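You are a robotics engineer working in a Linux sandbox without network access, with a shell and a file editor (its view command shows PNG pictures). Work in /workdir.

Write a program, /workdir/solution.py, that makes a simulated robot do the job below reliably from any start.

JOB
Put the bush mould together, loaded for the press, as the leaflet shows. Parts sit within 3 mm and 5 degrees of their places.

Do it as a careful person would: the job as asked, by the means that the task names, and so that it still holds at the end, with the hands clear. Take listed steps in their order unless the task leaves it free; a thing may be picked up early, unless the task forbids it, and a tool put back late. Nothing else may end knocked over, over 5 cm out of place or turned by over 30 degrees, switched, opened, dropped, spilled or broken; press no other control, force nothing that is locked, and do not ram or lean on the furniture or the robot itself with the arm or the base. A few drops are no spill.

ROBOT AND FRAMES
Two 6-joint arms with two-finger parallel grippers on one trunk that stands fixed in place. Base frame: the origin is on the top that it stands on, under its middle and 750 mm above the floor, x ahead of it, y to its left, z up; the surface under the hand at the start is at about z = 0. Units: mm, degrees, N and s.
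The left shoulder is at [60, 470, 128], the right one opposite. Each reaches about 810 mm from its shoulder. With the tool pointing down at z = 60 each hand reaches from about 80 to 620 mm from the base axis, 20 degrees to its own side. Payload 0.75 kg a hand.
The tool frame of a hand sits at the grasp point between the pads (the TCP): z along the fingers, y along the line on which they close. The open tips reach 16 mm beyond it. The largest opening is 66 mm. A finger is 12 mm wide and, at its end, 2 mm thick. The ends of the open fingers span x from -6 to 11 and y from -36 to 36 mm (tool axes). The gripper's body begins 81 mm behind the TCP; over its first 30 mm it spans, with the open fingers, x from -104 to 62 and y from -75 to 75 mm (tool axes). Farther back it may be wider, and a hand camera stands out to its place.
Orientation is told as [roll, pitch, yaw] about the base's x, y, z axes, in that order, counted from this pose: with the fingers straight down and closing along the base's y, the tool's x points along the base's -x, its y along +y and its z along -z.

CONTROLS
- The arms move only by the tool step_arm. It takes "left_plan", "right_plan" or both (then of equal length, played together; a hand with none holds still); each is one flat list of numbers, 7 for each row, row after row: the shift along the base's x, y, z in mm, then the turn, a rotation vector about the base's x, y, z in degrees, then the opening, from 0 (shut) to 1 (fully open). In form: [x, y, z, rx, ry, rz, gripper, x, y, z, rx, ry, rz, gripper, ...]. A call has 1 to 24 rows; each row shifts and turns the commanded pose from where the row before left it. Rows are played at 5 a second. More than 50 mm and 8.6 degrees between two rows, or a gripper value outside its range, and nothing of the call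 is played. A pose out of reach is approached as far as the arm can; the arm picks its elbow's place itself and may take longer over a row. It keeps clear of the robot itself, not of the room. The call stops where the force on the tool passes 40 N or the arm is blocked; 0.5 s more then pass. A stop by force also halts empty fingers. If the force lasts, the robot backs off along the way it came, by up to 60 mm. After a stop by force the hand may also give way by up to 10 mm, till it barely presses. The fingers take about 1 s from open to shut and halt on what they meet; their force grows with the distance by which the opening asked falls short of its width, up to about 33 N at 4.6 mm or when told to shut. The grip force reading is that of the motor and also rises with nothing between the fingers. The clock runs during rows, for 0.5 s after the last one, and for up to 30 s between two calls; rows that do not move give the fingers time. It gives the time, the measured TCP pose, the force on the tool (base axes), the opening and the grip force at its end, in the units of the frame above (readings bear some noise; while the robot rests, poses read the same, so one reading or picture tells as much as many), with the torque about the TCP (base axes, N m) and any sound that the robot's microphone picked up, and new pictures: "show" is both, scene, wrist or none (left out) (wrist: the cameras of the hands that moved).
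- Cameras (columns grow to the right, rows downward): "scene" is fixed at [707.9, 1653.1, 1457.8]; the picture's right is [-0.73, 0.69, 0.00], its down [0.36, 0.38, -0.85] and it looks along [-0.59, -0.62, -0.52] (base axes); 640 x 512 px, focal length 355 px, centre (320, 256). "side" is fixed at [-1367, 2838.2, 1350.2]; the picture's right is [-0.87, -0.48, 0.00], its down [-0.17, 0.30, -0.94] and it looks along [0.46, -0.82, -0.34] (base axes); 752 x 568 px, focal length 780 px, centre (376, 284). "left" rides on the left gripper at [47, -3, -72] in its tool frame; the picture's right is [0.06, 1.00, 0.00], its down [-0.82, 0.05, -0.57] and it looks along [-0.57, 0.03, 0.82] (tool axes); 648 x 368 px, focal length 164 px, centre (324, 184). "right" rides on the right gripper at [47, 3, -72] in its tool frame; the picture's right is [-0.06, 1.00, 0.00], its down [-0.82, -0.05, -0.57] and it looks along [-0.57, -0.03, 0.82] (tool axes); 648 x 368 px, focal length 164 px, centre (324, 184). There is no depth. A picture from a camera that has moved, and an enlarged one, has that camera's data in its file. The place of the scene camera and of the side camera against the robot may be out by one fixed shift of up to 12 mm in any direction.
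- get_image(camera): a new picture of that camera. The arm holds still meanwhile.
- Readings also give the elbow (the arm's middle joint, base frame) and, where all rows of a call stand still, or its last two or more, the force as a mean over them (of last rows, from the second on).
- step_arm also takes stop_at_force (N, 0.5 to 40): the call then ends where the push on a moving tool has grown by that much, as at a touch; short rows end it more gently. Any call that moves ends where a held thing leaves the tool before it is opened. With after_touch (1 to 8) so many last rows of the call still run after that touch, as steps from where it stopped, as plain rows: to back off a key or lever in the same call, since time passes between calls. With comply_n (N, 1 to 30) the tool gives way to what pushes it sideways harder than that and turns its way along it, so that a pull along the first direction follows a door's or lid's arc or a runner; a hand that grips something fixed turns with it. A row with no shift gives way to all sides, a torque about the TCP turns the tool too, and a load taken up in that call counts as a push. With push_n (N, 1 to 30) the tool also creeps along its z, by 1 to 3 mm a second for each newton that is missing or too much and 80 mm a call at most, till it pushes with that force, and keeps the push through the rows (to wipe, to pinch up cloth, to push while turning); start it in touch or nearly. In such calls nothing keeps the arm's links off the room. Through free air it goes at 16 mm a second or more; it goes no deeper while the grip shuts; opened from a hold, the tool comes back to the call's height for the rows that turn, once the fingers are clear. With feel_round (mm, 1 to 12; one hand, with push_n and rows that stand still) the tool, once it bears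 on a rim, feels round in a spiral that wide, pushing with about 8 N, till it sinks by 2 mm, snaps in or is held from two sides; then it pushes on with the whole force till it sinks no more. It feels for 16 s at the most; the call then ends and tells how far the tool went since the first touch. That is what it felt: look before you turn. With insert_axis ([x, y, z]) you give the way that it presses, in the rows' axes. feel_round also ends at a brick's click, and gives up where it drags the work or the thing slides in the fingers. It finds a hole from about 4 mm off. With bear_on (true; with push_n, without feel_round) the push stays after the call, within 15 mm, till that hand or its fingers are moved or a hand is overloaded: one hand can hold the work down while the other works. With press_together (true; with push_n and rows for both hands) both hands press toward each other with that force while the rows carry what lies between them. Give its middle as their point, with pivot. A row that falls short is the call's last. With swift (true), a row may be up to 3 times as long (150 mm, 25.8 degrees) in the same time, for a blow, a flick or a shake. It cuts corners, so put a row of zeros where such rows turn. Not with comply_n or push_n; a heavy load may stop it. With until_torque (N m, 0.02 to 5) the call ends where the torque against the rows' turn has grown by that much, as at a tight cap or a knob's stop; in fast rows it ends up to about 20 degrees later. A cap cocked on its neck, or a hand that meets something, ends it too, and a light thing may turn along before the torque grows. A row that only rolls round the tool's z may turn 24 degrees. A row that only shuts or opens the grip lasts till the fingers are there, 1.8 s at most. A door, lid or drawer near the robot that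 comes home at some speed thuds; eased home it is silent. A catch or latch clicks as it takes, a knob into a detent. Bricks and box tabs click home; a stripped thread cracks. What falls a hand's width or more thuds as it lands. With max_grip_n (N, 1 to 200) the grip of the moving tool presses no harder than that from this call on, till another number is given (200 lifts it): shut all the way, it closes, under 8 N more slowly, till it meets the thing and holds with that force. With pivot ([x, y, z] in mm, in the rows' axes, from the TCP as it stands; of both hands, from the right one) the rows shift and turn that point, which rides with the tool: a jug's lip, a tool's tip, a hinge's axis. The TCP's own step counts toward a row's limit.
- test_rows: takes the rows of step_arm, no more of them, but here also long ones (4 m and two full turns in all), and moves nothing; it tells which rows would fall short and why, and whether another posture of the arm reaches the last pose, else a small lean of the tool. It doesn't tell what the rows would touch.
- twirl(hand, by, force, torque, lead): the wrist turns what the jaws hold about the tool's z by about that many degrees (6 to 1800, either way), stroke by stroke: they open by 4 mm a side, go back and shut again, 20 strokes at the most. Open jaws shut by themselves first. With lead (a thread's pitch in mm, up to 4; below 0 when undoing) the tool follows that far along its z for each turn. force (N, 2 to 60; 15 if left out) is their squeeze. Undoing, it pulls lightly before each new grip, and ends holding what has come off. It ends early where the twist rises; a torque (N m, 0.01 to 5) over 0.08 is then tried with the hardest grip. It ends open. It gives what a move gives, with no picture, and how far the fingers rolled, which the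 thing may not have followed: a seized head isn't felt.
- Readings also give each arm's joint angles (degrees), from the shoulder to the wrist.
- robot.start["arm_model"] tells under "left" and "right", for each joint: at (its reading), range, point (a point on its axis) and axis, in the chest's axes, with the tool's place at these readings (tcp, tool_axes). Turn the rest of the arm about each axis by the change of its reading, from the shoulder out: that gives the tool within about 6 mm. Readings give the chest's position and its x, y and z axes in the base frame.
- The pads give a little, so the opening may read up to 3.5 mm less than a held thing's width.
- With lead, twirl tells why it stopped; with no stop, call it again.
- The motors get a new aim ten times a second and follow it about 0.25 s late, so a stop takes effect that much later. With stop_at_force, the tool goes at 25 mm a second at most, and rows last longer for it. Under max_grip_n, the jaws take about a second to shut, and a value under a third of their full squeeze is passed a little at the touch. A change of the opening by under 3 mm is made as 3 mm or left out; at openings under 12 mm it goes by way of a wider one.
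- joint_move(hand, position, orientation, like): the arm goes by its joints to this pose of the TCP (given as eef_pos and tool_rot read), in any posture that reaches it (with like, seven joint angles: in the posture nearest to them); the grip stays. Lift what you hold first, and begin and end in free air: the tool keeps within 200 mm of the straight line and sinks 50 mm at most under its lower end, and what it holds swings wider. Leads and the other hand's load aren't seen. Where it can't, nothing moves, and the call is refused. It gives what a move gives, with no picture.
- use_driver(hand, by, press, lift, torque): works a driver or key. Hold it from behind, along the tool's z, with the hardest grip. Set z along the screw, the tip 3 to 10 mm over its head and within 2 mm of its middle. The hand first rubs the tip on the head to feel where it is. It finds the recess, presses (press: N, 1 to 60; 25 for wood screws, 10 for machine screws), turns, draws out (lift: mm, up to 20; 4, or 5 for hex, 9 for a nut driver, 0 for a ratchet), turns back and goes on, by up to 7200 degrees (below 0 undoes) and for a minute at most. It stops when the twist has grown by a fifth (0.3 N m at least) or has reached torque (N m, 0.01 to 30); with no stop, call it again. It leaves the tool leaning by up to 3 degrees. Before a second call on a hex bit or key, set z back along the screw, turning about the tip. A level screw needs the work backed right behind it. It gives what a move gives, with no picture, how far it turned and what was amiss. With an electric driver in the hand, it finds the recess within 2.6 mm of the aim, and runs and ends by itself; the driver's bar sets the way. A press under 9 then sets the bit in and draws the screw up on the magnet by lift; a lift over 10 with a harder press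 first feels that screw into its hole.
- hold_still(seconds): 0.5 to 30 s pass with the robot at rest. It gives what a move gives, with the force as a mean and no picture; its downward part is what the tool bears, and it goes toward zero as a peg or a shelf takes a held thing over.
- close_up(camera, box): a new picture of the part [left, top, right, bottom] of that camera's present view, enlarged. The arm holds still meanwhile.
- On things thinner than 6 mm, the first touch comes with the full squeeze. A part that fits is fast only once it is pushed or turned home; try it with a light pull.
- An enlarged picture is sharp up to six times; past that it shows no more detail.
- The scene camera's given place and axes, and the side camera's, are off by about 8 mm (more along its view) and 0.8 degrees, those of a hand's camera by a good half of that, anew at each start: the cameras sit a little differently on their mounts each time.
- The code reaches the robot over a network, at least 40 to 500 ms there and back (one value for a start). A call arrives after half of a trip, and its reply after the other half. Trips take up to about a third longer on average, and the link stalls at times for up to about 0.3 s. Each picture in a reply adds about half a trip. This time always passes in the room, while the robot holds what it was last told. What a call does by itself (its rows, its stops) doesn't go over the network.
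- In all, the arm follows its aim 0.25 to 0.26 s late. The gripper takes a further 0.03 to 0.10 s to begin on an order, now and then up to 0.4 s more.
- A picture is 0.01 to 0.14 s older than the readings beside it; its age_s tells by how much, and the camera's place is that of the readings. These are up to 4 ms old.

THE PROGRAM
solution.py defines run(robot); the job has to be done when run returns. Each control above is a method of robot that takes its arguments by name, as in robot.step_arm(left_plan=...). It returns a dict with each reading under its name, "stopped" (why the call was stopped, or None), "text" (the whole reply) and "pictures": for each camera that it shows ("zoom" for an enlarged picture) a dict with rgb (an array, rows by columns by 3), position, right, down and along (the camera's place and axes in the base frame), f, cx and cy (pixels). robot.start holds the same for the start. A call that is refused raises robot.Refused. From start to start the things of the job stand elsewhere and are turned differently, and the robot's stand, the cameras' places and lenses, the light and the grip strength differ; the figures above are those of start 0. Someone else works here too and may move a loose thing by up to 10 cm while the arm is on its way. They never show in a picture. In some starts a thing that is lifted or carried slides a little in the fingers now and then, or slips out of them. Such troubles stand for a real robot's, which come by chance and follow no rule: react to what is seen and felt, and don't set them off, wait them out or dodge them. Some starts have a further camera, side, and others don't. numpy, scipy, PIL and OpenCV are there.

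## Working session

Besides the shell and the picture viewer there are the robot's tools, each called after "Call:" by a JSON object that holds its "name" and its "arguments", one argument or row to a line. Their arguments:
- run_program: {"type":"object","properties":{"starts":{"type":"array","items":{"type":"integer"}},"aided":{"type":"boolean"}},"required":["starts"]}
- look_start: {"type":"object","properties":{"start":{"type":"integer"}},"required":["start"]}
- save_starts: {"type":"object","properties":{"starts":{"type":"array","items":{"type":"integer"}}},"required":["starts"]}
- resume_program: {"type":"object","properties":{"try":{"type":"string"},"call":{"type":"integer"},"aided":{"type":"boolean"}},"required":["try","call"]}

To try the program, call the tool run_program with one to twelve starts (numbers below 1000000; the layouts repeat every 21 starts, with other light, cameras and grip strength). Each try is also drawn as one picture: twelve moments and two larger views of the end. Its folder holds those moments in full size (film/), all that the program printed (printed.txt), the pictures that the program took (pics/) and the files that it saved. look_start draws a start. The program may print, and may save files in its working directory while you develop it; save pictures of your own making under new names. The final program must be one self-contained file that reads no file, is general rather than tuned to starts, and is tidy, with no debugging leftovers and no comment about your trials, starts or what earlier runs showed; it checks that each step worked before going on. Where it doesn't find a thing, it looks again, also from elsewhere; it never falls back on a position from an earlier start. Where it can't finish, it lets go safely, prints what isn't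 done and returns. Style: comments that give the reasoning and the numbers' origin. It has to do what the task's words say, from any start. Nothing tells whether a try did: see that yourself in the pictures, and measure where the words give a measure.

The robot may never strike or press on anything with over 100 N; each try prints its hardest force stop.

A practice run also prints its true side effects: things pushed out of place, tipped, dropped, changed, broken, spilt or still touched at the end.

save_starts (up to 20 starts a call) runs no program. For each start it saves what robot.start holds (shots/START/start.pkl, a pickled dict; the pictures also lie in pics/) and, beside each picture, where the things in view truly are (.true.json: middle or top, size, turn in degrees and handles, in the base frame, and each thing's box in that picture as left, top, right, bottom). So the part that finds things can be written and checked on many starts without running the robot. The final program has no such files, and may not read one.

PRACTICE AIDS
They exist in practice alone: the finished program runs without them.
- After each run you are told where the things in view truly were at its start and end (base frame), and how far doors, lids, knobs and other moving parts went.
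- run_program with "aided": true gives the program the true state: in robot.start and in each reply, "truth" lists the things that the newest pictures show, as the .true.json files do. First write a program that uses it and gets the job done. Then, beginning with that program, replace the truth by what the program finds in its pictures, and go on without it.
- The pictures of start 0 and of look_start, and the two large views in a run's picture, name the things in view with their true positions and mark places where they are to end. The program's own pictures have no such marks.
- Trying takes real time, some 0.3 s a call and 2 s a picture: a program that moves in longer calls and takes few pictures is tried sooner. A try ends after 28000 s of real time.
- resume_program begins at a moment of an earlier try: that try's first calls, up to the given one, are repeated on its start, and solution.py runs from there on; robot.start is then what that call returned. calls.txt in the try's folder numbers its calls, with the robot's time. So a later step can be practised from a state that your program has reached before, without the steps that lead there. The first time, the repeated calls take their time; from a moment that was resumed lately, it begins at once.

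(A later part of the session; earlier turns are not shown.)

```bash
cd /workdir; sed -n 290,540p src/50_job.py; cat src/90_run.py; cat build.sh resume.sh; cat dev/trace.py dev/tail_job.py
```

```text
            # Only an end of the pot tells where it lies lengthwise: the one on the camera's side.
            return shifted(tool, (22 * np.sign(tool[:3, 0] @ along) - place.T[0, 3]) * along)
        if is_plate(kind):
            # A plate would hide the mould, so it hovers beside it, rather far than near.
            sides = [(abs(side), shifted(tool, side * across + 0.3 * abs(side) * UP)) for side in (130, -130, 95, -95)]
            return max(sides, key=lambda side: side[0] / 7 + self.ease(arm, side[1], arm.opening, 10, self.bodies(), arm.held))[1]
        return tool

    def aim(self, arm, place):
        """Hover over a place and see the held part and the mould in one picture, so that what
        the arm is off by drops out. Returns the plan and the base's pose as seen."""
        kind = place.kind
        for _ in range(3):
            plan = self.plan_seat(arm, arm.held, place)
            if not plan:
                raise Trouble("the %s can't reach its place as it sits in the hand" % kind.name)
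            self.travel(arm, self.hover(arm, place, plan))
            self.check_hold(arm)
            before, part = arm.held.T, arm.tool() @ arm.held.T
            below = pose(self.base[:3, :3], part[:3, 3] - (place.entry + HOVER) * UP)
            points = np.vstack([apply(below, cuboid((-45, 45), (-30, 30), (0, 12)).corners), apply(part, kind.shape.corners())])
            view = arm.picture(None if is_plate(kind) else points, 4)
            self.look_in_hand(arm, view)
            base = self.look_at_mould(view, self.mould, Body(kind, view.tool @ arm.held.T))
            if norm(gap(arm.held.T, before)[:3]) < 6 * DEG:
                return plan, base
        raise Trouble("the %s keeps turning in the fingers" % kind.name)

    def enter(self, arm, mouth, leading, within):
        """Start the held part into its place; tells whether it went in.

        With the tool at `mouth`, the part's `leading` points are level with what guides it. Each
        step strays by about 0.6 mm, so the part is only pushed while it is `within` so many mm of
        its line, and else moved across. A chamfer may need 10 N to draw it in.
        """
        arm.approach(shifted(mouth, 2.5 * UP), leading, within)
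        self.check_hold(arm)
        push = 0
        for _ in range(14):
            height = arm.tool()[2, 3] - mouth[2, 3]
            if height < -3.5 or push > 12:
                break
            if height > -1.5 and arm.off_line(mouth, leading) > within + 0.3:
                arm.step(shifted(mouth, min(height + 0.3, 2) * UP), leading, free=False)
            else:
                arm.step(shifted(mouth, (min(height, 0) - 2.5) * UP), leading, False, push)
                push += 4 * (arm.tool()[2, 3] - mouth[2, 3] > min(height, 0) - 1)
        return height < -3.5

    def lower(self, arm, goal):
        """Straight down to `goal`; tells whether the tool got there, give or take 3 mm.

        The line lies halfway between where the part was seen to go and where it has been led.
        The soft joints push with about 1.5 N for each mm that the command lies beyond what the
        part meets, so 10 mm at a time stays gentle.
        """
        goal, push = shifted(goal, (arm.tool() - goal)[:3, 3] * (0.5, 0.5, 0)), 0
        height = arm.tool()[2, 3] - goal[2, 3]
        while push <= 8 and height > 1.5:
            arm.slide(shifted(goal, max(0, height - 10) * UP), 11, False, push)
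            before, height = height, arm.tool()[2, 3] - goal[2, 3]
            push = 0 if height < before - 1.5 else push + 4
        return height < 3

    def let_go(self, arm, in_pot=False):
        """A charge hangs free over the pot, whose walls leave the fingers 1 mm a side to open."""
        held, arm.held = arm.held, None
        if not in_pot:
            arm.relax()
        arm.set_grip(span(held) + 2.2 if in_pot else room_to_open(held), rest=2)
        arm.slide(shifted(arm.tool(), (held.kind.bite + 14) * UP), free=False)

    def insert(self, arm, place):
        """Put the held part in its place."""
        kind = place.kind
        for _ in range(5):
            plan, base = self.aim(arm, place)
            seated = base @ plan.seat @ inverse(arm.held.T)
            mouth, release = (shifted(seated, height * UP) for height in (place.entry, plan.height))
            if is_plate(kind):
                arm.slide(shifted(mouth, (HOVER + 6) * UP), 16)
            ends = GUIDE_X if is_plate(kind) else (0,) if kind.is_round else (15, -15)
            leading = apply(arm.held.T, [(x, 0, -kind.height / 2) for x in ends])
            if kind is CHARGE:
                # The pot leaves it 4 mm of play and the fingers no room: it falls the last 11 mm.
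                arm.approach(shifted(release, 2.5 * UP), leading, 0.6)
                is_in = -2 < (arm.tool() - release)[2, 3] < 4.5 and arm.off_line(release, leading) < 1
            else:
                is_in = self.enter(arm, mouth, leading, 0.9 if is_plate(kind) else 0.6) and self.lower(arm, release)
            self.check_hold(arm)
            if is_in:
                place.body = Body(kind, plan.seat)
                self.mould.append(place.body)
                return self.let_go(arm, kind is CHARGE)
            print("The %s came to rest %.0f mm above its place; aiming again." % (kind.name, (arm.tool() - seated)[2, 3]))
            arm.relax()
            arm.slide(shifted(arm.tool(), ((mouth - arm.tool())[2, 3] + HOVER + 6) * UP), 6, False)
        raise Trouble("the %s doesn't go in" % kind.name)

    def viewpoints(self, point, slant):
        """Poses from which a hand's camera looks down on a point, `slant` off the vertical and
        from 200 mm; the easiest first, and the arm that is there."""
        options, ahead = [], min(slant, 20 * DEG)       # farther on the fingers come into view
        for arm, yaw in itertools.product(self.arms, yaw_of(self.base) + np.array([90, -90, 55, -55, 125, -125]) * DEG):
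            R = attitude(yaw, slant - ahead)
            tool = pose(R, point - R @ (arm.mount[:3, 3] + 200 * np.array([-np.sin(ahead), 0, np.cos(ahead)])))
            ease = self.ease(arm, tool, MAX_OPENING, 30, self.bodies()) + 10 * (arm is self.active)
            options.append(Option(ease, arm=arm, tool=tool))
        return sorted(filter(None, options), key=lambda option: -option.ease)

    def measure(self, arm, place):
        """How the part that was put in last sits, in the base's frame.

        The edges of a part that is home lie close to those of its seat and can draw a fit away,
        so a raised pose has to fit clearly better: all the more in the pot, whose walls are dark.
        """
        kind, seat, members = place.kind, place.body.T, self.mould[:-1]
        half = np.array([max(50, kind.length / 2), 35, kind.height / 2])
        view = arm.picture(apply(self.base @ place.T, cuboid(*zip(-half, half)).corners), 6)
        base = self.look_at_mould(view, members, Body(kind, self.base @ seat))
        others, play = self.built(base)[:-1], 2.5 if kind is CHARGE else 0.6
        home = fit(kind.shape, base @ seat, [view], np.r_[0.4 * DEG, 0.4 * DEG, play * DEG, play, play, 0.5], 1.5, 0.25, others)
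        spread = np.r_[4 * DEG, 4 * DEG, 2 * play * DEG, 2 * play, 2 * play, 8]
        raised = best(fit(kind.shape, shifted(base @ seat, height * UP), [view], spread, 2.0, 0.25, others)
                      for height in np.arange(2, place.entry + 3, 4.0))
        match = raised if raised.merit() > home.merit() + (0.17 if kind is CHARGE else 0.05) else home
        match.T = inverse(base) @ match.T
        return match

    def drag(self, T, shift):
        """Shift a charge that lies at T in the pot, with the shut fingertips pressed on its top."""
        top, options = apply(T, CHARGE.height / 2 * UP), []
        for arm, yaw in itertools.product(self.arms, yaw_of(T) + np.arange(4) * 90 * DEG):
            tool = pose(attitude(yaw, 0), top - attitude(yaw, 0) @ TIP)
            options.append(Option(self.ease(arm, shifted(tool, 2 * UP), 0, 50, self.bodies()), arm=arm, tool=tool))
        for option in sorted(filter(None, options), key=lambda option: -option.ease)[:1]:
            arm, tool = option.arm, option.tool
            arm.grip = 0
            self.travel(arm, shifted(tool, 30 * UP))
            arm.approach(shifted(tool, 4 * UP), [TIP], 1.5)
            arm.step(shifted(tool, -2 * UP), [TIP], False, 2)
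            begin = arm.tool()
            for lead in range(3, 9):    # the soft wrist pulls with about 1 N for each mm of lead
                if (arm.tool() - begin)[:3, 3] @ unit(shift) < norm(shift) - 0.5:
                    arm.step(shifted(arm.tool(), lead * unit(shift)), [TIP], False, 2)
            arm.relax()
            arm.slide(shifted(arm.tool(), 25 * UP), free=False)

    def verify(self, place):
        """A part has to sit within 3 mm and 5 degrees; else, seen so thrice, it counts as loose again."""
        kind, in_pot = place.kind, False
        # At 45 degrees heights show as well as shifts; but then the pot's walls mirror a charge.
        options = self.viewpoints((self.base @ place.T)[:3, 3], (8 if kind is CHARGE else 45) * DEG)
        for option in options[:5 if kind is CHARGE else 3]:
            self.travel(option.arm, option.tool)
            match = self.measure(option.arm, place)
            off = gap(match.T, place.body.T)
            if match.merit() < 0.35:
                continue
            if norm(off[3:]) < (2 if kind is CHARGE else 2.5) and norm(off[:2] if kind.is_round else off[:3]) < 4 * DEG:
                return
            if kind is CHARGE and abs(off[5]) < 2:
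                in_pot = True
                self.drag(self.base @ match.T, -self.base[:3, :3] @ off[3:] * (1, 1, 0))
        if in_pot:      # where no fingers get it out again
            return print("A rubber charge may lie more than 3 mm off its place.")
        self.mould.remove(place.body)
        place.body = None
        if match.merit() < 0.35:
            raise Surprise("the %s doesn't show in its place" % kind.name)
        self.loose.append(Body(kind, self.base @ match.T))
        raise Trouble("the %s sits %.1f mm and %.1f degrees off its place" % (kind.name, norm(off[3:]), norm(off[:3]) / DEG))

    def stand(self, arm, plan):
        """Stand the held part on the top, as `plan_spot` planned it."""
        kind = arm.held.kind
        self.travel(arm, shifted(plan.T @ inverse(arm.held.T), 30 * UP))
        self.check_hold(arm)
        self.look_in_hand(arm, arm.picture(apply(arm.tool() @ arm.held.T, kind.shape.corners()), 15))
        tool = plan.T @ inverse(arm.held.T)
        arm.approach(shifted(tool, 3 * UP), [TIP], 3)
        arm.step(shifted(tool, -1.5 * UP), [TIP], free=False)
        self.loose.append(Body(kind, shifted(plan.T, (arm.tool() - tool)[:3, 3] * (1, 1, 0))))
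        self.let_go(arm)

    def empty_hand(self, arm):
        """Stand what a hand holds on a free spot, or else lay it down there as it hangs."""
        self.check_hold(arm)
        spots = sorted(self.free_spots(arm.held.kind), key=lambda spot: norm(spot - arm.tool()[:2, 3]))
        for spot in spots[:30:3]:
            plan = self.plan_spot(arm, arm.held, spot)
            if plan.ease > 12:
                return self.stand(arm, plan)
        for spot in spots:
            tool = pose(arm.tool()[:3, :3], (*spot, 0))
            tool = shifted(tool, -lowest(hand_solids(tool, arm.opening, arm.held)) * UP)
            if self.ease(arm, tool, room_to_open(arm.held), 50, self.bodies()) > 0:
                self.travel(arm, shifted(tool, 30 * UP))
                self.lower(arm, tool)
                self.forget()
                return self.let_go(arm)
        raise Trouble("there is no spot to put down the %s" % arm.held.kind.name)

    # -- the whole

    def bring(self, place):
        for _ in range(3):
            plan = self.plan(place)
            self.pick(plan)
            if hasattr(plan.then, "seat"):
                return self.insert(plan.arm, place)
            self.stand(plan.arm, plan.then)
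        raise Trouble("the %s doesn't get any nearer to its place" % place.kind.name)

    def fill(self, place):
        """One try at a place, from wherever the last one ended."""
        for arm in self.arms:
            if arm.held:
                self.empty_hand(arm)
        if not (self.stock_known and (place.body or any(body.kind is place.kind for body in self.loose))):
            self.take_stock([later.kind for later in self.to_do if not later.body])
        if not place.body:
            self.bring(place)
        self.verify(place)

    def assemble(self):
        self.calibrate()
        while self.to_do:
            self.persist(self.fill, 8, self.to_do[0])
            self.to_do, self.tried = self.to_do[1:], []

    def persist(self, action, tries, *arguments):
        for left in reversed(range(tries)):
            try:
                return action(*arguments)
            except (Trouble, self.robot.Refused) as trouble:
                if not left:
                    raise Trouble(trouble)
                print("Trying again: %s." % trouble)
                if isinstance(trouble, Surprise):
                    self.forget()

    def withdraw(self, arm):
        if arm.held:
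            self.empty_hand(arm)
        self.park(arm)


def run(robot):
    job = Job(robot)
    try:
        job.assemble()
        print("The mould is together and loaded.")
    except Trouble as trouble:
        print("Stopping, as %s. Not in the mould: %s." % (trouble, ", ".join(place.kind.name for place in job.to_do)))
    for arm in job.arms:
        try:
            job.persist(job.withdraw, 3, arm)
        except Trouble as trouble:
            print("The %s hand isn't clear: %s." % (arm.name, trouble))
#!/bin/bash
# build.sh            -> final solution ; build.sh TAIL -> dev build
cd /workdir
if [ -z "$1" ]; then cat src/[0-9]*.py > solution.py; else cat src/[0-9]*.py dev/rec.py dev/trace.py dev/tail_$1.py > solution.py; fi
python3 -m py_compile solution.py && rm -rf __pycache__ && wc -l solution.py
#!/bin/bash
# resume.sh RUN:CALL ... : dev build that goes on from whichever saved state fits robot.start (else runs from the start)
cd /workdir
(cat src/[0-9]*.py dev/rec.py dev/trace.py; echo "_run = run"; echo "STATES = ["
for x in "$@"; do echo "'$(base64 -w0 runs/${x%%:*}/states/$(printf %04d ${x##*:}).pkl)',"; done; echo "]"; cat dev/tail_resume.py) > solution.py
python3 -m py_compile solution.py && rm -rf __pycache__ && wc -l solution.py
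# tracing: wraps Job methods, prints what they measured, saves annotated pictures
TR = dict(n=0, dir='ann', t0=time.time(), robot=None, fits=[])
def _say(*a): print('[%4d %4.0fs]' % (len(TR['robot'].log) if hasattr(TR['robot'], 'f') else TR['robot'].i, time.time() - TR['t0']), *a, flush=True)
def _fmt(g): return '%s deg %s mm' % ((g[:3] / DEG).round(1), g[3:].round(1))
_fit = fit
def fit(shape, T, views, spread, reach=2.0, slop=0.25, others=(), prior=None):
    m = _fit(shape, T, views, spread, reach, slop, others, prior)
    if len(views) == 1: TR['fits'].append((shape, m, views[0], others, reach))
    return m
def _flush(name):
    fits, TR['fits'] = TR['fits'], []
    views = list(dict.fromkeys(f[2] for f in fits)); out = []
    for v in views:
        im = v.rgb.copy()
        for shape in dict.fromkeys(f[0] for f in fits if f[2] is v):
            _, m, _, others, _ = max((f for f in fits if f[0] is shape and f[2] is v), key=lambda f: f[1].merit())
            out.append('%.2f/%d' % (m.merit(), m.count))
            P, uv, n = v.samples(shape, m.T, others)
            if len(P):
                off, st = v.edge_peaks(uv, n, 4); w = (st * np.exp(-.5 * (off / max(1, .25 * v.scale(m.T[:3, 3]))) ** 2)).max(1)
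                for p, k in zip(uv, w): cv2.circle(im, (int(round(p[0])), int(round(p[1]))), 1, (0, 255, 0) if k > .4 else (255, 0, 0), -1)
        im = im[::-1, ::-1].copy(); cv2.putText(im, '%03d %s' % (TR['n'], name), (4, 16), 0, .5, (255, 0, 255), 1, cv2.LINE_AA)
        os.makedirs(TR['dir'], exist_ok=True); cv2.imwrite('%s/%03d_%s.jpg' % (TR['dir'], TR['n'], name.replace(' ', '_')), im[..., ::-1], [1, 92]); TR['n'] += 1
    return '#%d merits %s' % (TR['n'] - 1, ' '.join(out))
def _wrap(cls, name, after=None, before=None):
    f = getattr(cls, name)
    def g(self, *a, **k):
        ctx = before(self, *a) if before else None
        try: r = f(self, *a, **k)
        except Trouble as e:
            _say('  !', name, e, _flush(name + ' FAIL') if TR['fits'] else ''); raise
        if after: after(self, r, ctx, *a)
        return r
    setattr(cls, name, g)
def _cal(s, r, c): TR['fits'] = []; _say('calibrated', s.base[:2, 3].round(1), round(yaw_of(s.base) / DEG, 1), [(a.errors / np.r_[[DEG]*9, 1, 1, 1, [DEG]*3, 1, 1, 1]).round(1).tolist() for a in s.arms])
_wrap(Bench, 'calibrate', _cal)
def _id(s, r, c, *a): TR['fits'] = []; _say('stock: missing', [k.name for k in r], s.base[:2, 3].round(1), [(b.kind.name, b.T[:3, 3].round().astype(int).tolist()) + (('lying',) if tilt_of(b.T) > .5 else ()) for b in s.scenery + s.loose])
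_wrap(Bench, 'identify', _id)
_wrap(Job, 'plan', lambda s, p, c, pl: _say('PLAN', pl.kind.name, pl.T[0, 3], p.arm.name, 'from', p.body.T[:2, 3].round(), 'ease %.1f/%.1f lean %d' % (p.ease, p.then.ease, round(p.lean / DEG)), '' if hasattr(p.then, 'seat') else 'RELAY'))
_wrap(Job, 'look_at', lambda s, r, c, arm, b: _say('  look', _fmt(gap(b.T, c)), _flush('look ' + b.kind.name)), lambda s, arm, b: b.T)
_wrap(Job, 'pick', lambda s, r, c, p: _say('  picked: opening %.1f' % p.arm.opening, 'off', _fmt(gap(p.arm.held.T, grasp(p.body, p.yaw, p.lean)[1].T))))
_wrap(Job, 'look_in_hand', lambda s, r, c, arm, *a: _say('  in hand', _fmt(gap(arm.held.T, c))), lambda s, arm, *a: arm.held.T)
_wrap(Job, 'aim', lambda s, r, c, arm, pl: _say('  aim: base', _fmt(gap(r[1], s.base)), _flush('aim ' + pl.kind.name), (arm.q / DEG).round()))
_wrap(Arm, 'approach', lambda s, r, c, T, *a: None)
_wrap(Arm, 'step', lambda s, r, c, T, P, *a: _say('    step off %.2f z %.1f' % (s.off_line(T, P), s.tool()[2, 3]), _fmt(gap(s.tool(), T)), 'F', s.force, a[1:] or ''))
_wrap(Arm, 'slide', lambda s, r, c, T, *a: _say('    slide z %.1f' % s.tool()[2, 3], _fmt(gap(s.tool(), T)), 'F', s.force, a[2:]) if len(a) > 2 else None)
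_wrap(Job, 'lower', lambda s, r, c, arm, T: _say('  lower:', r, _fmt(gap(arm.tool(), T)), 'F', arm.force))
def _meas(s, m, c, arm, pl):
    ms = [f[1] for f in TR['fits'] if f[0] is pl.kind.shape]
    _say('  SITS', pl.kind.name, _fmt(gap(m.T, pl.body.T)), 'home %.2f raised %.2f' % (ms[0].merit(), best(ms[1:]).merit()))
    TR['fits'] = [f for f in TR['fits'] if f[0] is not pl.kind.shape] + [(pl.kind.shape, Match(TR['base'] @ m.T, m.score, m.count)) + f[2:] for f in TR['fits'] if f[1] is m]
    _say('      ', _flush('verify ' + pl.kind.name))
_wrap(Job, 'measure', _meas)
_wrap(Job, 'verify')
_wrap(Job, 'look_at_mould', lambda s, r, *a: TR.update(base=r))
_wrap(Job, 'enter', lambda s, r, c, arm, T, *a: _say('  enter:', r))
_wrap(Job, 'stand', lambda s, r, c, *a: _say('  stood', _flush('stand')))
_wrap(Bench, 'travel', lambda s, r, c, arm, T: _say('    travel off', _fmt(gap(arm.tool(), T))) if norm(gap(arm.tool(), T)[3:]) > 6 else None)

KINDS = {k.name: k for k in list(globals().values()) if isinstance(k, Kind)}
def _pack(b): return None if b is None else (b.kind.name, b.T)
def _unpack(b): return None if b is None else Body(KINDS[b[0]], b[1])
def dump_state(s):
    arms = [{k: _pack(v) if k == 'held' else v for k, v in a.__dict__.items() if k != 'robot'} for a in s.arms]
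    return dict(arms=arms, base=s.base, floor=s.floor, surveys=s.surveys, stock_known=s.stock_known, left=len(s.to_do), placed=s.to_do[0].body is not None,
                active=s.active and s.active.name, **{k: [_pack(b) for b in getattr(s, k)] for k in ('own', 'mould', 'scenery', 'loose')})
def load_state(robot, d):
    s = Job.__new__(Job); s.robot = robot; s.arms = []; s.tried = []; s.misses = []
    for a in d['arms']:
        arm = Arm.__new__(Arm); arm.__dict__.update(a, robot=robot, held=_unpack(a['held'])); s.arms.append(arm)
    for k in ('base', 'floor', 'surveys', 'stock_known'): setattr(s, k, d[k])
    for k in ('own', 'mould', 'scenery', 'loose'): setattr(s, k, [_unpack(b) for b in d[k]])
    s.to_do = leaflet_places()[-d['left']:]; s.active = next((a for a in s.arms if a.name == d['active']), None)
    if d['placed']: s.to_do[0].body = s.mould[-1]
    return s
def _save(s, pl):
    if hasattr(TR['robot'], 'f'):
        os.makedirs('states', exist_ok=True); pickle.dump(dump_state(s), open('states/%04d.pkl' % len(TR['robot'].log), 'wb'))
_wrap(Job, 'fill', None, _save)
_run = run
def run(robot):
    robot = TR['robot'] = Recorder(robot); TR['t0'] = time.time()
    try: _run(robot)
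    except Exception: traceback.print_exc(); print(traceback.format_exc())
    _say('end')
```

```bash
cd /workdir; grep -E '^Trying|came to rest|RELAY|may lie|again' runs/023_start*/printed.txt | cut -c1-220; ls runs/023_start4; ls runs/023_start4/states
```

```text
runs/023_start0/printed.txt:The inner tube came to rest 27 mm above its place; aiming again.
runs/023_start0/printed.txt:Trying again: the outer shell can't reach its place as it sits in the hand.
runs/023_start10/printed.txt:Trying again: the right arm was stopped: stopped in row 6 (right hand): the held thing left the tool; the commanded pose is now the measured one.
runs/023_start10/printed.txt:Trying again: the fingers stand 0.0 mm apart, so they don't hold the core pin.
runs/023_start10/printed.txt:Trying again: neither arm can bring a core pin to its place.
runs/023_start11/printed.txt:Trying again: neither arm can bring a core pin to its place.
runs/023_start13/printed.txt:Trying again: the right arm was stopped: stopped in row 8 (right hand): the held thing left the tool; the commanded pose is now the measured one.
runs/023_start13/printed.txt:Trying again: the fingers stand 0.0 mm apart, so they don't hold the outer shell.
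runs/023_start13/printed.txt:Trying again: the right arm was stopped: stopped in row 6 (right hand): the held thing left the tool; the commanded pose is now the measured one.
runs/023_start13/printed.txt:Trying again: the fingers stand 0.0 mm apart, so they don't hold the outer shell.
runs/023_start13/printed.txt:Trying again: the outer shell isn't where it was.
runs/023_start13/printed.txt:Trying again: the rubber charge can't reach its place as it sits in the hand.
runs/023_start13/printed.txt:The rubber charge came to rest 12 mm above its place; aiming again.
runs/023_start16/printed.txt:The inner tube came to rest 28 mm above its place; aiming again.
runs/023_start16/printed.txt:Trying again: the inner tube isn't where it was.
runs/023_start16/printed.txt:Trying again: no inner tube is in sight.
runs/023_start16/printed.txt:Trying again: the outer shell can't reach its place as it sits in the hand.
runs/023_start16/printed.txt:Trying again: the outer shell can't reach its place as it sits in the hand.
runs/023_start16/printed.txt:Trying again: the outer shell can't reach its place as it sits in the hand.
runs/023_start16/printed.txt:Trying again: the outer shell isn't where it was.
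runs/023_start17/printed.txt:The rubber charge came to rest 9 mm above its place; aiming again.
runs/023_start17/printed.txt:The rubber charge came to rest 11 mm above its place; aiming again.
runs/023_start19/printed.txt:Trying again: the right arm was stopped: stopped in row 7 (right hand): the held thing left the tool; the commanded pose is now the measured one.
runs/023_start19/printed.txt:Trying again: the fingers stand 0.0 mm apart, so they don't hold the guide pin.
runs/023_start19/printed.txt:Trying again: the left arm was stopped: stopped in row 13 (left hand): the held thing left the tool; the commanded pose is now the measured one.
runs/023_start19/printed.txt:Trying again: the fingers stand 0.0 mm apart, so they don't hold the guide pin.
runs/023_start19/printed.txt:Trying again: the right arm was stopped: stopped in row 5 (right hand): the held thing left the tool; the commanded pose is now the measured one.
runs/023_start19/printed.txt:Trying again: the fingers stand 0.0 mm apart, so they don't hold the cavity plate.
runs/023_start19/printed.txt:Trying again: the right arm was stopped: stopped in row 10 (right hand): the held thing left the tool; the commanded pose is now the measured one.
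runs/023_start19/printed.txt:Trying again: the fingers stand 0.0 mm apart, so they don't hold the cavity plate.
runs/023_start19/printed.txt:Trying again: the right arm was stopped: stopped in row 8 (right hand): the held thing left the tool; the commanded pose is now the measured one.
runs/023_start19/printed.txt:Trying again: the fingers stand 0.0 mm apart, so they don't hold the cavity plate.
runs/023_start19/printed.txt:Trying again: the outer shell can't reach its place as it sits in the hand.
runs/023_start19/printed.txt:Trying again: the left arm was stopped: stopped in row 8 (left hand): the held thing left the tool; the commanded pose is now the measured one.
runs/023_start19/printed.txt:Trying again: the fingers stand 0.0 mm apart, so they don't hold the outer shell.
runs/023_start19/printed.txt:The rubber charge came to rest 13 mm above its place; aiming again.
runs/023_start4/printed.txt:Trying again: the outer shell isn't where it was.
runs/023_start4/printed.txt:Trying again: no outer shell is in sight.
runs/023_start4/printed.txt:Trying again: no outer shell is in sight.
runs/023_start4/printed.txt:Trying again: no outer shell is in sight.
runs/023_start4/printed.txt:Trying again: no outer shell is in sight.
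runs/023_start4/printed.txt:Trying again: no outer shell is in sight.
runs/023_start4/printed.txt:Trying again: no outer shell is in sight.
runs/023_start6/printed.txt:Trying again: the outer shell can't reach its place as it sits in the hand.
runs/023_start6/printed.txt:Trying again: the rubber charge can't reach its place as it sits in the hand.
runs/023_start6/printed.txt:Trying again: the rubber charge can't reach its place as it sits in the hand.
ann
calls.txt
film
film.png
log.pkl
pics
printed.txt
solution.py
states
0041.pkl
0093.pkl
0124.pkl
0154.pkl
0177.pkl
0200.pkl
0225.pkl
0251.pkl
0283.pkl
0314.pkl
0336.pkl
0360.pkl
0362.pkl
0438.pkl
0513.pkl
0588.pkl
0663.pkl
0738.pkl
0813.pkl
```

```bash
cd /workdir; cat tools/brief.sh; tools/brief.sh 023_start16 190 | sed -n '/PLAN inner tube/,$p' | head -130
```

```text
#!/bin/bash
# brief.sh RUN : the trace without single steps
grep -v -E '^\[[^]]*\]     (step|slide)|^\[[^]]*\]        #|! fill|start keys' /workdir/runs/$1/printed.txt | cut -c1-${2:-150}
[ 205  451s] PLAN inner tube 47.0 right from [221. -33.] ease 20.6/20.0 lean 0 
[ 208  460s]   look [-0.1  0.2  0.2] deg [-0.4  0.4 -0.9] mm #15 merits 0.73/274
[ 214  468s]   picked: opening 17.7 off [ 0.1 -0.3 -0.3] deg [-0.4 -0.   0.1] mm
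[ 216  476s]   in hand [0.2 0.1 0. ] deg [-1.1 -0.   0. ] mm
[ 216  477s]   aim: base [ 0. -0. -0.] deg [-0.5  0.2  0.7] mm #16 merits 0.62/223 0.74/243 0.68/66 [ 56.  26.  80.   3.  76. -35.]
[ 223  490s]   enter: True
[ 227  499s]   lower: True [-0.   0.1 -0.2] deg [-0.1  0.3 -0.8] mm F [-4.6 -6.1  2.7]
[ 232  509s]   SITS inner tube [ 0.1  0.1 -0. ] deg [-0.5  0.2 -0.1] mm home 0.76 raised 0.79
[ 232  514s] PLAN inner tube 0.0 left from [480. 319.] ease 20.3/19.4 lean 0 
[ 235  521s]   look [ 0.2 -0.   0.3] deg [ 0.9 -0.2 -1.1] mm #18 merits 0.75/273
[ 241  527s]   picked: opening 17.5 off [-0.  -0.1  0. ] deg [-1.4  0.  -1.3] mm
[ 244  537s]   in hand [-0.1  0.2 -0. ] deg [-0.1  0.   0.9] mm
[ 244  537s]   aim: base [ 0.2 -0.   0.2] deg [-0.5 -0.4  0.2] mm #19 merits 0.58/225 0.73/344 0.71/67 [64. 46. 47.  0. 87. -1.]
[ 261  559s]   enter: False
The inner tube came to rest 28 mm above its place; aiming again.
[ 265  566s]   in hand [-0.1  0.   0. ] deg [-0.2  0.   0.5] mm
[ 265  566s]   aim: base [ 0.2 -0.   0.1] deg [-0.6 -0.2  0.2] mm #20 merits 0.60/224 0.72/315 0.74/80 [64. 44. 46.  0. 86. -1.]
[ 271  574s]   enter: True
[ 274  580s]   lower: True [-0.3 -0.   0.2] deg [ 0.3 -1.4 -0.4] mm F [ 4.2 -6.6  0.4]
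[ 279  586s]   SITS inner tube [ 0.4 -0.   0. ] deg [ 0.9  0.5 -1.1] mm home 0.72 raised 0.78
[ 279  589s] PLAN inner tube -47.0 left from [38. 67.] ease 17.7/17.4 lean -24 
[ 281  595s]   ! look_at the inner tube isn't where it was #22 merits 0.79/225
[ 281  595s]   ! pick the inner tube isn't where it was 
Trying again: the inner tube isn't where it was.
[ 307  681s] stock: missing ['inner tube'] [307.3 -26.5] [('pin block', [417, -28, 10]), ('leaflet', [515, 29, 1]), ('cavity plate', [103, -225, 13]), ('pot plate', [301, -309, 11]), ('plung
[ 332  811s] stock: missing ['inner tube'] [307.5 -26.6] [('pin block', [417, -28, 11]), ('leaflet', [512, 29, 4]), ('leaflet', [725, 420, 0]), ('cavity plate', [103, -225, 13]), ('pot plate
[ 357 1005s] stock: missing ['inner tube'] [307.6 -26.5] [('pin block', [417, -28, 11]), ('leaflet', [512, 29, 3]), ('leaflet', [490, 681, 1]), ('cavity plate', [103, -225, 13]), ('pot plate
[ 357 1005s]   ! plan no inner tube is in sight 
Trying again: no inner tube is in sight.
[ 382 1085s] stock: missing [] [307.3 -26.3] [('pin block', [417, -28, 10]), ('leaflet', [515, 29, 1]), ('cavity plate', [103, -225, 13]), ('pot plate', [301, -309, 11]), ('plunger plate', [
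[ 382 1087s] PLAN inner tube -47.0 right from [38. 68.] ease 16.2/20.4 lean 30 
[ 386 1114s]     travel off [-1.3 -0.   0. ] deg [  1.1  -2.  -13.2] mm
[ 387 1115s]   look [-0.2 -0.1  0. ] deg [-0.9  0.1 -1.5] mm #23 merits 0.79/249
[ 395 1124s]   picked: opening 17.7 off [-0.1  0.2  0.1] deg [ 0.  0. -1.] mm
[ 398 1134s]   in hand [-0.1  0.3  0. ] deg [-0.1 -0.1 -0. ] mm
[ 398 1135s]   aim: base [-0.2 -0.  -0.2] deg [ 0.  -0.7  0.2] mm #24 merits 0.66/214 0.80/445 0.82/113 [ 55.  25.  86.  29.  50. -51.]
[ 403 1144s]   enter: True
[ 405 1148s]   lower: True [-0.  -0.1  0.1] deg [-0.6  0.1  1.2] mm F [ 0.9 -0.5  2.6]
[ 410 1158s]   SITS inner tube [0. 0. 0.] deg [ 0.2 -0.1 -0.3] mm home 0.76 raised 0.77
[ 410 1158s] PLAN cavity plate 0.0 right from [ 103. -225.] ease 21.0/21.1 lean 0 
[ 412 1161s]   look [-0.2 -0.4 -0.3] deg [ 0.9 -0.1 -0.6] mm #26 merits 0.77/347
[ 419 1168s]   picked: opening 55.7 off [-0.1  0.5  0. ] deg [ 0.2  0.  -0.5] mm
[ 422 1176s]   in hand [0.1 0.3 0.1] deg [ 0.  -0.  -0.6] mm
[ 422 1176s]   aim: base [ 0.  -0.2  0.3] deg [-0.  -0.6  0.3] mm #27 merits 0.78/331 0.68/981 [ 73.  17.  78.   4.  86. -19.]
[ 428 1187s]   enter: True
[ 437 1210s]   lower: True [ 0.1  0.1 -0.3] deg [-0.3  0.2  0.3] mm F [-1.9 -6.7 -1. ]
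[ 442 1220s]   SITS cavity plate [-0.7  0.1  0.1] deg [ 0.4 -0.3 -0.3] mm home 0.70 raised 0.71
[ 442 1222s] PLAN outer shell 47.0 right from [175.  25.] ease 21.2/21.1 lean 0 
[ 444 1225s]   look [-0.1 -0.1  0.4] deg [-0.3  0.1 -1.6] mm #29 merits 0.64/334
[ 452 1233s]   picked: opening 34.7 off [0.1 0.  0.1] deg [-1.  -0.  -3.4] mm
[ 454 1240s]   in hand [ 0.2 -0.2 -0. ] deg [-0.5 -0.1  0.3] mm
[ 454 1241s]   aim: base [ 0.1 -0.1 -0.1] deg [-0.  -0.3 -0.2] mm #30 merits 0.49/331 0.68/238 0.68/101 [ 55.  25.  81.   3.  76. -36.]
[ 459 1248s]   enter: True
[ 460 1252s]   lower: True [-0.2 -0.1  0.1] deg [-0.4 -0.7  1.3] mm F [0.5 0.1 2.2]
[ 465 1264s]   SITS outer shell [-0.2 -0.  -0. ] deg [-0.1 -0.3 -0.1] mm home 0.59 raised 0.57
[ 465 1264s] PLAN outer shell 0.0 left from [311. 270.] ease 20.3/19.3 lean 0 
[ 468 1270s]   look [-0.1 -0.1 -2.6] deg [ 1.  -0.5 -0.5] mm #32 merits 0.71/332
[ 476 1278s]   picked: opening 34.3 off [-0.9  0.5  0.5] deg [ 0.9  0.1 -2.7] mm
[ 476 1278s]   ! aim the outer shell can't reach its place as it sits in the hand 
Trying again: the outer shell can't reach its place as it sits in the hand.
[ 478 1284s]   in hand [ 0.8 -0.3  0. ] deg [-0.3 -0.1 -0.1] mm
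[ 485 1295s]   stood #33 merits 0.57/327
[ 485 1296s] PLAN outer shell 0.0 left from [255. 170.] ease 20.3/19.3 lean 0 
[ 487 1299s]   look [ 0.  -0.  -0.6] deg [ 0.7 -0.9 -0.8] mm #34 merits 0.72/334
[ 495 1307s]   picked: opening 34.7 off [-1.   0.7 -0.1] deg [ 1.1  0.1 -3. ] mm
[ 495 1307s]   ! aim the outer shell can't reach its place as it sits in the hand 
Trying again: the outer shell can't reach its place as it sits in the hand.
[ 497 1313s]   in hand [ 0.2 -0.2  0. ] deg [ 0.1 -0.   0.1] mm
[ 504 1323s]   stood #35 merits 0.60/332
[ 504 1324s] PLAN outer shell 0.0 left from [305. 274.] ease 20.3/19.3 lean 0 
[ 506 1328s]   look [-0.1 -0.1 -2. ] deg [0.2 0.2 0.8] mm #36 merits 0.72/334
[ 512 1334s]   picked: opening 35.0 off [-0.4 -0.2  0.4] deg [ 0.8  0.1 -0.4] mm
[ 515 1343s]   in hand [-0.  -0.2  0. ] deg [-0.1  0.   0.4] mm
[ 515 1343s]   aim: base [0.  0.  0.1] deg [ 0.2 -0.9 -0.8] mm #37 merits 0.58/333 0.52/739 0.79/150 [ 64.  44.  49.   0.  86. 119.]
[ 523 1369s]   enter: True
[ 523 1369s]   lower: True [0.4 0.4 0.1] deg [-0.4  2.  -0.3] mm F [-1.2  1.4 -0.9]
[ 528 1388s]   SITS outer shell [-0.1  0.2 -0. ] deg [ 0.2 -0.3 -0.1] mm home 0.50 raised 0.47
[ 528 1389s] PLAN outer shell -47.0 left from [254. 175.] ease 21.3/21.2 lean 0 
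[ 530 1393s]   look [-0.1 -0.   0.6] deg [-0.3 -0.1  0.7] mm #39 merits 0.72/333
[ 537 1398s]   picked: opening 34.5 off [ 0.8 -0.3  0.2] deg [-0.9 -0.1 -1.1] mm
[ 537 1399s]   ! aim the outer shell can't reach its place as it sits in the hand 
Trying again: the outer shell can't reach its place as it sits in the hand.
[ 539 1404s]   in hand [-0.1 -0.2 -0. ] deg [-0.2  0.1 -0. ] mm
[ 546 1412s]   stood #40 merits 0.55/329
[ 546 1412s] PLAN outer shell -47.0 left from [255. 174.] ease 21.2/21.2 lean 0 
[ 548 1415s]   ! look_at the outer shell isn't where it was #41 merits 0.05/333
[ 548 1415s]   ! pick the outer shell isn't where it was 
Trying again: the outer shell isn't where it was.
[ 574 1458s] stock: missing [] [308.  -27.3] [('pin block', [418, -28, 11]), ('leaflet', [514, 28, 2]), ('pot plate', [302, -309, 10]), ('plunger plate', [447, -305, 10]), ('rubber charge', 
[ 574 1459s] PLAN outer shell -47.0 left from [282. 220.] ease 21.3/21.2 lean 0 
[ 577 1473s]   look [-0.1  0.  -1.8] deg [-0.5 -0.2  0.2] mm #42 merits 0.72/333
[ 584 1480s]   picked: opening 34.7 off [0.1 0.  0.3] deg [ 0.5 -0.  -0.8] mm
[ 587 1489s]   in hand [ 0.1 -0.3 -0. ] deg [-0.4  0.   0.2] mm
[ 587 1489s]   aim: base [-0.1 -0.4  0.1] deg [-0.6 -0.2 -0.3] mm #43 merits 0.51/328 0.65/294 0.74/91 [ 62.  34.  66.   0.  78. -18.]
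[ 591 1496s]   enter: True
[ 592 1500s]   lower: True [-0.4 -0.5  0. ] deg [0.4 0.3 1. ] mm F [ 0.7 -1.1  2.6]
[ 597 1517s]   SITS outer shell [ 0.1  0.2 -0. ] deg [-0.2  0.3  0. ] mm home 0.59 raised 0.58
[ 597 1517s] PLAN pot plate 0.0 right from [ 302. -309.] ease 21.1/21.1 lean 0 
[ 600 1523s]   look [ 0.4 -0.3 -0.1] deg [ 0.2  0.2 -0.9] mm #45 merits 0.85/335
[ 607 1529s]   picked: opening 55.9 off [0.2 0.  0.1] deg [-0.7 -0.  -1. ] mm
[ 609 1534s]   in hand [-0.1  0.2 -0.1] deg [-0.1 -0.  -0.5] mm
[ 609 1535s]   aim: base [-0.1 -0.4  0.2] deg [-0.4  0.4  1. ] mm #46 merits 0.79/331 0.66/1620 [ 72.  17.  78.   4.  87. -19.]
[ 617 1550s]   enter: True
[ 623 1575s]   lower: True [ 0.2 -0.  -0.1] deg [-0.2  1.   1.5] mm F [-0.6 -2.2 -3.1]
[ 628 1587s]   SITS pot plate [-0.6 -0.2 -0.1] deg [ 0.2 -0.  -0.4] mm home 0.79 raised 0.79
[ 628 1587s] PLAN rubber charge 28.5 left from [434. 236.] ease 19.6/19.5 lean 10 
[ 631 1594s]     travel off [ 0.  -0.4 -0.2] deg [4.8 3.5 1.9] mm
[ 632 1594s]   look [ 0.1  0.  -0.1] deg [-0.6 -0.5  0.2] mm #48 merits 0.83/106
[ 639 1600s]   picked: opening 27.4 off [-0.1  0.6  0.2] deg [-1.3  0.  -2. ] mm
[ 642 1608s]   in hand [ 0.1  0.3 -0.3] deg [ 0.   0.3 -0.8] mm
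[ 642 1608s]   aim: base [ 0.  -0.4  0.1] deg [-0.5 -0.8 -0.7] mm #49 merits 0.65/91 0.64/144 0.69/89 [ 62.  31.  70.   5.  68. -20.]
[ 651 1625s]   SITS rubber charge [ 0.   0.  -0.2] deg [0.1 0.4 0.5] mm home 0.75 raised 0.78
[ 651 1625s] PLAN rubber charge -28.5 left from [151. 321.] ease 18.0/20.7 lean 0 
[ 656 1634s]   look [ 0.  -0.  -0.1] deg [ 0.3 -1.1  0.4] mm #51 merits 0.81/98
[ 662 1640s]   picked: opening 27.4 off [-0.3 -0.2 -0.1] deg [-1.9  0.  -1.4] mm
[ 664 1649s]     travel off [-1.  -0.4 -0.4] deg [ 2.1  4.2 18. ] mm
[ 665 1650s]   in hand [ 0.  -0.2 -0.1] deg [-0.3  0.   0.4] mm
[ 665 1650s]   aim: base [-0.1 -0.6  0.2] deg [-0.3 -0.8 -0.8] mm #52 merits 0.72/93 0.74/169 0.71/94 [ 63.  37.  55.   0.  86. -18.]
[ 671 1666s]     travel off [ 0.4  0.6 -0.2] deg [-1.7 -0.9 -7.8] mm
[ 672 1667s]   SITS rubber charge [ 0.  -0.  -0.1] deg [-0.6 -0.  -0. ] mm home 0.50 raised 0.59
[ 672 1667s] PLAN plunger plate 0.0 right from [ 447. -305.] ease 21.0/21.1 lean 0 
[ 676 1676s]   look [ 0.4 -0.   0. ] deg [ 0.1  1.8 -0.3] mm #54 merits 0.77/167
[ 682 1682s]   picked: opening 55.7 off [-0.1  0.1 -0.3] deg [-0.6  0.  -0.3] mm
[ 685 1689s]   in hand [-0.   0.2  0.1] deg [ 0.3  0.1 -0.8] mm
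[ 685 1689s]   aim: base [ 0.1 -0.   0.4] deg [-0.2  0.5 -0.5] mm #55 merits 0.79/159 0.74/605 [ 73.  18.  80.   4.  85. -18.]
[ 690 1699s]   enter: True
[ 693 1718s]   lower: True [ 0.3  0.  -0. ] deg [-1.   0.8  0.6] mm F [-4.1 -7.6 -4.1]
[ 698 1732s]   SITS plunger plate [-0.4 -0.1  0.3] deg [ 0.3 -0.1 -0.2] mm home 0.84 raised 0.85
The mould is together and loaded.
[ 701 1736s] end
```

```bash
cd /workdir; tools/brief.sh 023_start19 170 | grep -v -E 'in hand|aim: base|enter: True|lower: True|  look ' | head -100
```

```text
[  41  109s] calibrated [270.9 -76.8] -86.3 [[0.4, -0.0, -0.3, -0.1, -0.7, -0.3, -0.2, -0.1, 0.0, -6.4, -5.0, 9.3, -0.1, 0.3, -0.0, -0.1, 0.2, 0.5], [0.1, 0.2, -0.2, -1.1
[  66  241s] stock: missing [] [270.9 -76.6] [('pin block', [365, -83, 11]), ('leaflet', [462, -129, -1]), ('leaflet', [450, 626, 0]), ('cavity plate', [44, -221, 12]), (
[  66  244s] PLAN guide pin 86.0 right from [ 364. -186.] ease 21.3/21.3 lean 0 
[  75  270s]   picked: opening 15.1 off [-0.3  0.1  0.2] deg [-0.3  0.2 -1.5] mm
[  76  273s]   ! travel the right arm was stopped: stopped in row 7 (right hand): the held thing left the tool; the commanded pose is now the measured one 
[  76  273s]   ! aim the right arm was stopped: stopped in row 7 (right hand): the held thing left the tool; the commanded pose is now the measured one 
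Trying again: the right arm was stopped: stopped in row 7 (right hand): the held thing left the tool; the commanded pose is now the measured one.
Trying again: the fingers stand 0.0 mm apart, so they don't hold the guide pin.
[ 103  353s] stock: missing [] [270.8 -76.9] [('pin block', [365, -83, 11]), ('leaflet', [462, -137, 0]), ('cavity plate', [44, -221, 12]), ('pot plate', [270, -374, 11])
[ 103  354s] PLAN guide pin 86.0 right from [ 364. -186.] ease 21.2/21.3 lean 0 
[ 113  389s]   picked: opening 15.1 off [-0.1  0.1  0. ] deg [-0.1  0.1 -1. ] mm
[ 128  424s]   SITS guide pin [-0.1 -0.1  0. ] deg [-0.2  0.2  0.4] mm home 0.66 raised 0.67
[ 128  425s] PLAN guide pin -86.0 left from [365.  22.] ease 19.9/21.3 lean 0 
[ 137  440s]   picked: opening 15.1 off [ 0.   0.2 -0.2] deg [-0.5 -0.  -1.8] mm
[ 138  445s]   ! travel the left arm was stopped: stopped in row 13 (left hand): the held thing left the tool; the commanded pose is now the measured one 
[ 138  445s]   ! aim the left arm was stopped: stopped in row 13 (left hand): the held thing left the tool; the commanded pose is now the measured one 
Trying again: the left arm was stopped: stopped in row 13 (left hand): the held thing left the tool; the commanded pose is now the measured one.
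Trying again: the fingers stand 0.0 mm apart, so they don't hold the guide pin.
[ 165  552s] stock: missing ['outer shell'] [271.  -77.1] [('pin block', [365, -83, 12]), ('leaflet', [461, -135, 1]), ('leaflet', [449, 624, 0]), ('cavity plate', [44, -
[ 190  655s] stock: missing [] [270.9 -76.8] [('pin block', [365, -83, 11]), ('leaflet', [460, -134, 3]), ('leaflet', [449, 614, 1]), ('cavity plate', [44, -221, 13]), ('
[ 190  656s] PLAN guide pin -86.0 left from [304.  10.] ease 20.0/20.4 lean 0 
[ 199  688s]   picked: opening 15.1 off [ 0.1  0.1 -0. ] deg [-0.4 -0.  -1.7] mm
[ 213  717s]   SITS guide pin [-0.2  0.   0. ] deg [0.1 0.5 0.4] mm home 0.75 raised 0.75
[ 213  718s] PLAN core pin 47.0 right from [129.  34.] ease 19.2/17.1 lean 0 
[ 223  734s]   picked: opening 10.4 off [-0.2 -0.3 -0.3] deg [-0.9  0.  -1.6] mm
[ 238  765s]   SITS core pin [-0.1  0.   0. ] deg [-0.5 -0.3  0. ] mm home 0.66 raised 0.68
[ 238  766s] PLAN core pin 0.0 right from [ 416. -196.] ease 21.2/21.3 lean 0 
[ 246  778s]   picked: opening 10.4 off [-0.9 -0.2  0.1] deg [0.1 0.2 0.9] mm
[ 263  813s]   SITS core pin [ 0.1 -0.  -0. ] deg [-0.  -0.5 -0.3] mm home 0.71 raised 0.71
[ 263  813s] PLAN core pin -47.0 left from [192. 245.] ease 18.8/16.3 lean 0 
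[ 272  828s]   picked: opening 10.4 off [-0.1 -0.   0.1] deg [-0.5  0.  -1.6] mm
[ 287  862s]   SITS core pin [-0.  -0.1 -0. ] deg [ 0.  -0.3 -0.1] mm home 0.70 raised 0.71
[ 287  865s] PLAN inner tube 47.0 right from [169. -56.] ease 20.7/20.0 lean 0 
[ 297  881s]   picked: opening 17.6 off [ 0.4 -0.  -0.2] deg [ 0.5 -0.  -0.8] mm
[ 317  922s]   SITS inner tube [-0.   0.1  0. ] deg [-0.   0.  -0.1] mm home 0.75 raised 0.75
[ 317  925s] PLAN inner tube 0.0 left from [134. 141.] ease 19.8/19.5 lean 10 
[ 326  940s]   picked: opening 17.6 off [-0.1  0.1  0.3] deg [0.4 0.  0.3] mm
[ 349  990s]   SITS inner tube [0.1 0.1 0. ] deg [ 0.4  0.  -0.1] mm home 0.73 raised 0.77
[ 349  991s] PLAN inner tube -47.0 left from [179. 126.] ease 20.2/19.1 lean 0 
[ 358 1003s]   picked: opening 17.6 off [-0.1  0.2  0.1] deg [0.9 0.  0.4] mm
[ 376 1048s]   SITS inner tube [-0. -0. -0.] deg [ 0.2 -0.1 -0.2] mm home 0.73 raised 0.78
[ 376 1049s] PLAN cavity plate 0.0 right from [  44. -221.] ease 21.2/21.1 lean 0 
[ 385 1063s]   picked: opening 55.8 off [ 0.   0.1 -0.1] deg [ 1.2 -0.   0.3] mm
[ 386 1067s]   ! travel the right arm was stopped: stopped in row 5 (right hand): the held thing left the tool; the commanded pose is now the measured one 
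[ 386 1067s]   ! aim the right arm was stopped: stopped in row 5 (right hand): the held thing left the tool; the commanded pose is now the measured one 
Trying again: the right arm was stopped: stopped in row 5 (right hand): the held thing left the tool; the commanded pose is now the measured one.
Trying again: the fingers stand 0.0 mm apart, so they don't hold the cavity plate.
[ 413 1125s] stock: missing [] [270.7 -76.7] [('pin block', [364, -83, 11]), ('leaflet', [462, -136, 0]), ('cavity plate', [42, -221, 12]), ('pot plate', [270, -374, 11])
[ 413 1125s] PLAN cavity plate 0.0 right from [  42. -221.] ease 20.9/21.1 lean 0 
[ 425 1159s]   picked: opening 55.8 off [0.8 0.3 0.1] deg [ 1.8 -0.  -1.3] mm
[ 426 1162s]   ! travel the right arm was stopped: stopped in row 10 (right hand): the held thing left the tool; the commanded pose is now the measured one 
[ 426 1162s]   ! aim the right arm was stopped: stopped in row 10 (right hand): the held thing left the tool; the commanded pose is now the measured one 
Trying again: the right arm was stopped: stopped in row 10 (right hand): the held thing left the tool; the commanded pose is now the measured one.
Trying again: the fingers stand 0.0 mm apart, so they don't hold the cavity plate.
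[ 454 1250s] stock: missing ['outer shell'] [271.3 -76.9] [('pin block', [365, -83, 12]), ('leaflet', [461, -135, 1]), ('leaflet', [449, 625, 0]), ('cavity plate', [56, -
[ 479 1327s] stock: missing [] [271.1 -76.7] [('pin block', [365, -83, 12]), ('leaflet', [460, -134, 3]), ('leaflet', [448, 624, 2]), ('cavity plate', [56, -227, 12]), ('
[ 479 1327s] PLAN cavity plate 0.0 right from [  56. -227.] ease 21.2/21.1 lean 0 
[ 490 1354s]   picked: opening 55.8 off [ 0.3 -0.1 -0.1] deg [ 0.6 -0.  -1.5] mm
[ 491 1357s]   ! travel the right arm was stopped: stopped in row 8 (right hand): the held thing left the tool; the commanded pose is now the measured one 
[ 491 1357s]   ! aim the right arm was stopped: stopped in row 8 (right hand): the held thing left the tool; the commanded pose is now the measured one 
Trying again: the right arm was stopped: stopped in row 8 (right hand): the held thing left the tool; the commanded pose is now the measured one.
Trying again: the fingers stand 0.0 mm apart, so they don't hold the cavity plate.
[ 518 1405s] stock: missing [] [270.8 -76.8] [('pin block', [364, -83, 11]), ('leaflet', [462, -136, 0]), ('cavity plate', [56, -227, 12]), ('pot plate', [270, -374, 11])
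[ 518 1405s] PLAN cavity plate 0.0 right from [  56. -227.] ease 20.9/21.1 lean 0 
[ 529 1433s]   picked: opening 55.8 off [-0.5  0.3  0.3] deg [-0.3  0.   0.5] mm
[ 551 1493s]   SITS cavity plate [-0.5 -0.   0.2] deg [ 0.3  0.  -0.2] mm home 0.72 raised 0.72
[ 551 1495s] PLAN outer shell 47.0 right from [98. 88.] ease 20.1/21.1 lean 0 
[ 559 1506s]   picked: opening 34.9 off [-0.3 -0.2 -0. ] deg [-0.7  0.  -1.5] mm
[ 573 1554s]   SITS outer shell [-0.1 -0.1  0. ] deg [ 0.2 -0.1 -0.2] mm home 0.49 raised 0.48
[ 573 1555s] PLAN outer shell 0.0 left from [390. 274.] ease 19.9/19.6 lean 10 
[ 583 1568s]   picked: opening 34.2 off [-1.2 -0.2  0. ] deg [-0.6  0.2 -0.7] mm
[ 583 1568s]   ! aim the outer shell can't reach its place as it sits in the hand 
Trying again: the outer shell can't reach its place as it sits in the hand.
[ 592 1584s]   stood #36 merits 0.57/294
[ 592 1585s] PLAN outer shell 0.0 left from [ 14. 193.] ease 19.9/19.6 lean 10 
[ 600 1596s]   picked: opening 34.9 off [-0.1 -0.   0.3] deg [ 0.4  0.  -0.4] mm
[ 602 1603s]     travel off [-0.4  0.1 -0.7] deg [1.9 0.9 7.3] mm
[ 615 1645s]   SITS outer shell [-0.1  0.1 -0. ] deg [ 0.1 -0.4 -0.2] mm home 0.50 raised 0.48
[ 615 1646s] PLAN outer shell -47.0 left from [381. 275.] ease 20.7/20.1 lean 0 
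[ 623 1657s]   picked: opening 34.2 off [ 0.3 -0.1  0.1] deg [-0.  -0.  -0.3] mm
[ 624 1660s]   ! travel the left arm was stopped: stopped in row 8 (left hand): the held thing left the tool; the commanded pose is now the measured one 
[ 624 1660s]   ! aim the left arm was stopped: stopped in row 8 (left hand): the held thing left the tool; the commanded pose is now the measured one 
Trying again: the left arm was stopped: stopped in row 8 (left hand): the held thing left the tool; the commanded pose is now the measured one.
Trying again: the fingers stand 0.0 mm apart, so they don't hold the outer shell.
[ 651 1707s] stock: missing [] [271.4 -77. ] [('pin block', [365, -83, 12]), ('leaflet', [461, -134, 2]), ('leaflet', [449, 624, 0]), ('pot plate', [270, -373, 10]), ('pl
[ 651 1708s] PLAN outer shell -47.0 left from [386. 304.] ease 20.7/20.1 lean 0 
[ 660 1729s]   picked: opening 34.6 off [ 0.  -0.  -0.1] deg [-0.1 -0.  -0.3] mm
[ 674 1772s]   SITS outer shell [-0.1 -0.2  0. ] deg [ 0.6 -0.3  0.1] mm home 0.61 raised 0.61
[ 674 1772s] PLAN pot plate 0.0 right from [ 270. -373.] ease 21.1/21.1 lean 0 
[ 683 1785s]   picked: opening 55.8 off [-0.1  0.2  0.6] deg [0.9 0.  0.5] mm
[ 701 1849s]   SITS pot plate [-0.6 -0.8 -0.3] deg [-0.2 -0.2 -0.4] mm home 0.79 raised 0.80
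[ 701 1850s] PLAN rubber charge 28.5 left from [488. 161.] ease 19.2/20.9 lean 30 
[ 710 1862s]   picked: opening 27.4 off [ 0.1 -0.4  0.3] deg [-0.5  0.  -2. ] mm
The rubber charge came to rest 13 mm above its place; aiming again.
[ 734 1909s]   SITS rubber charge [-0.   0.   0.5] deg [-0.1 -0.   0.2] mm home 0.80 raised 0.81
[ 734 1909s] PLAN rubber charge -28.5 left from [354.  98.] ease 19.7/18.4 lean 0 
[ 743 1922s]   picked: opening 27.4 off [-0.2  0.  -0.2] deg [-0.5  0.  -0.9] mm
[ 757 1952s]   SITS rubber charge [-0.  -0.  -0.2] deg [ 0.3 -0.9  0.4] mm home 0.77 raised 0.80
[ 757 1952s] PLAN plunger plate 0.0 right from [ 380. -375.] ease 21.1/21.1 lean 0 
[ 768 1966s]   picked: opening 55.8 off [-0.  -0.  -0.2] deg [-0.1  0.  -0.7] mm
```

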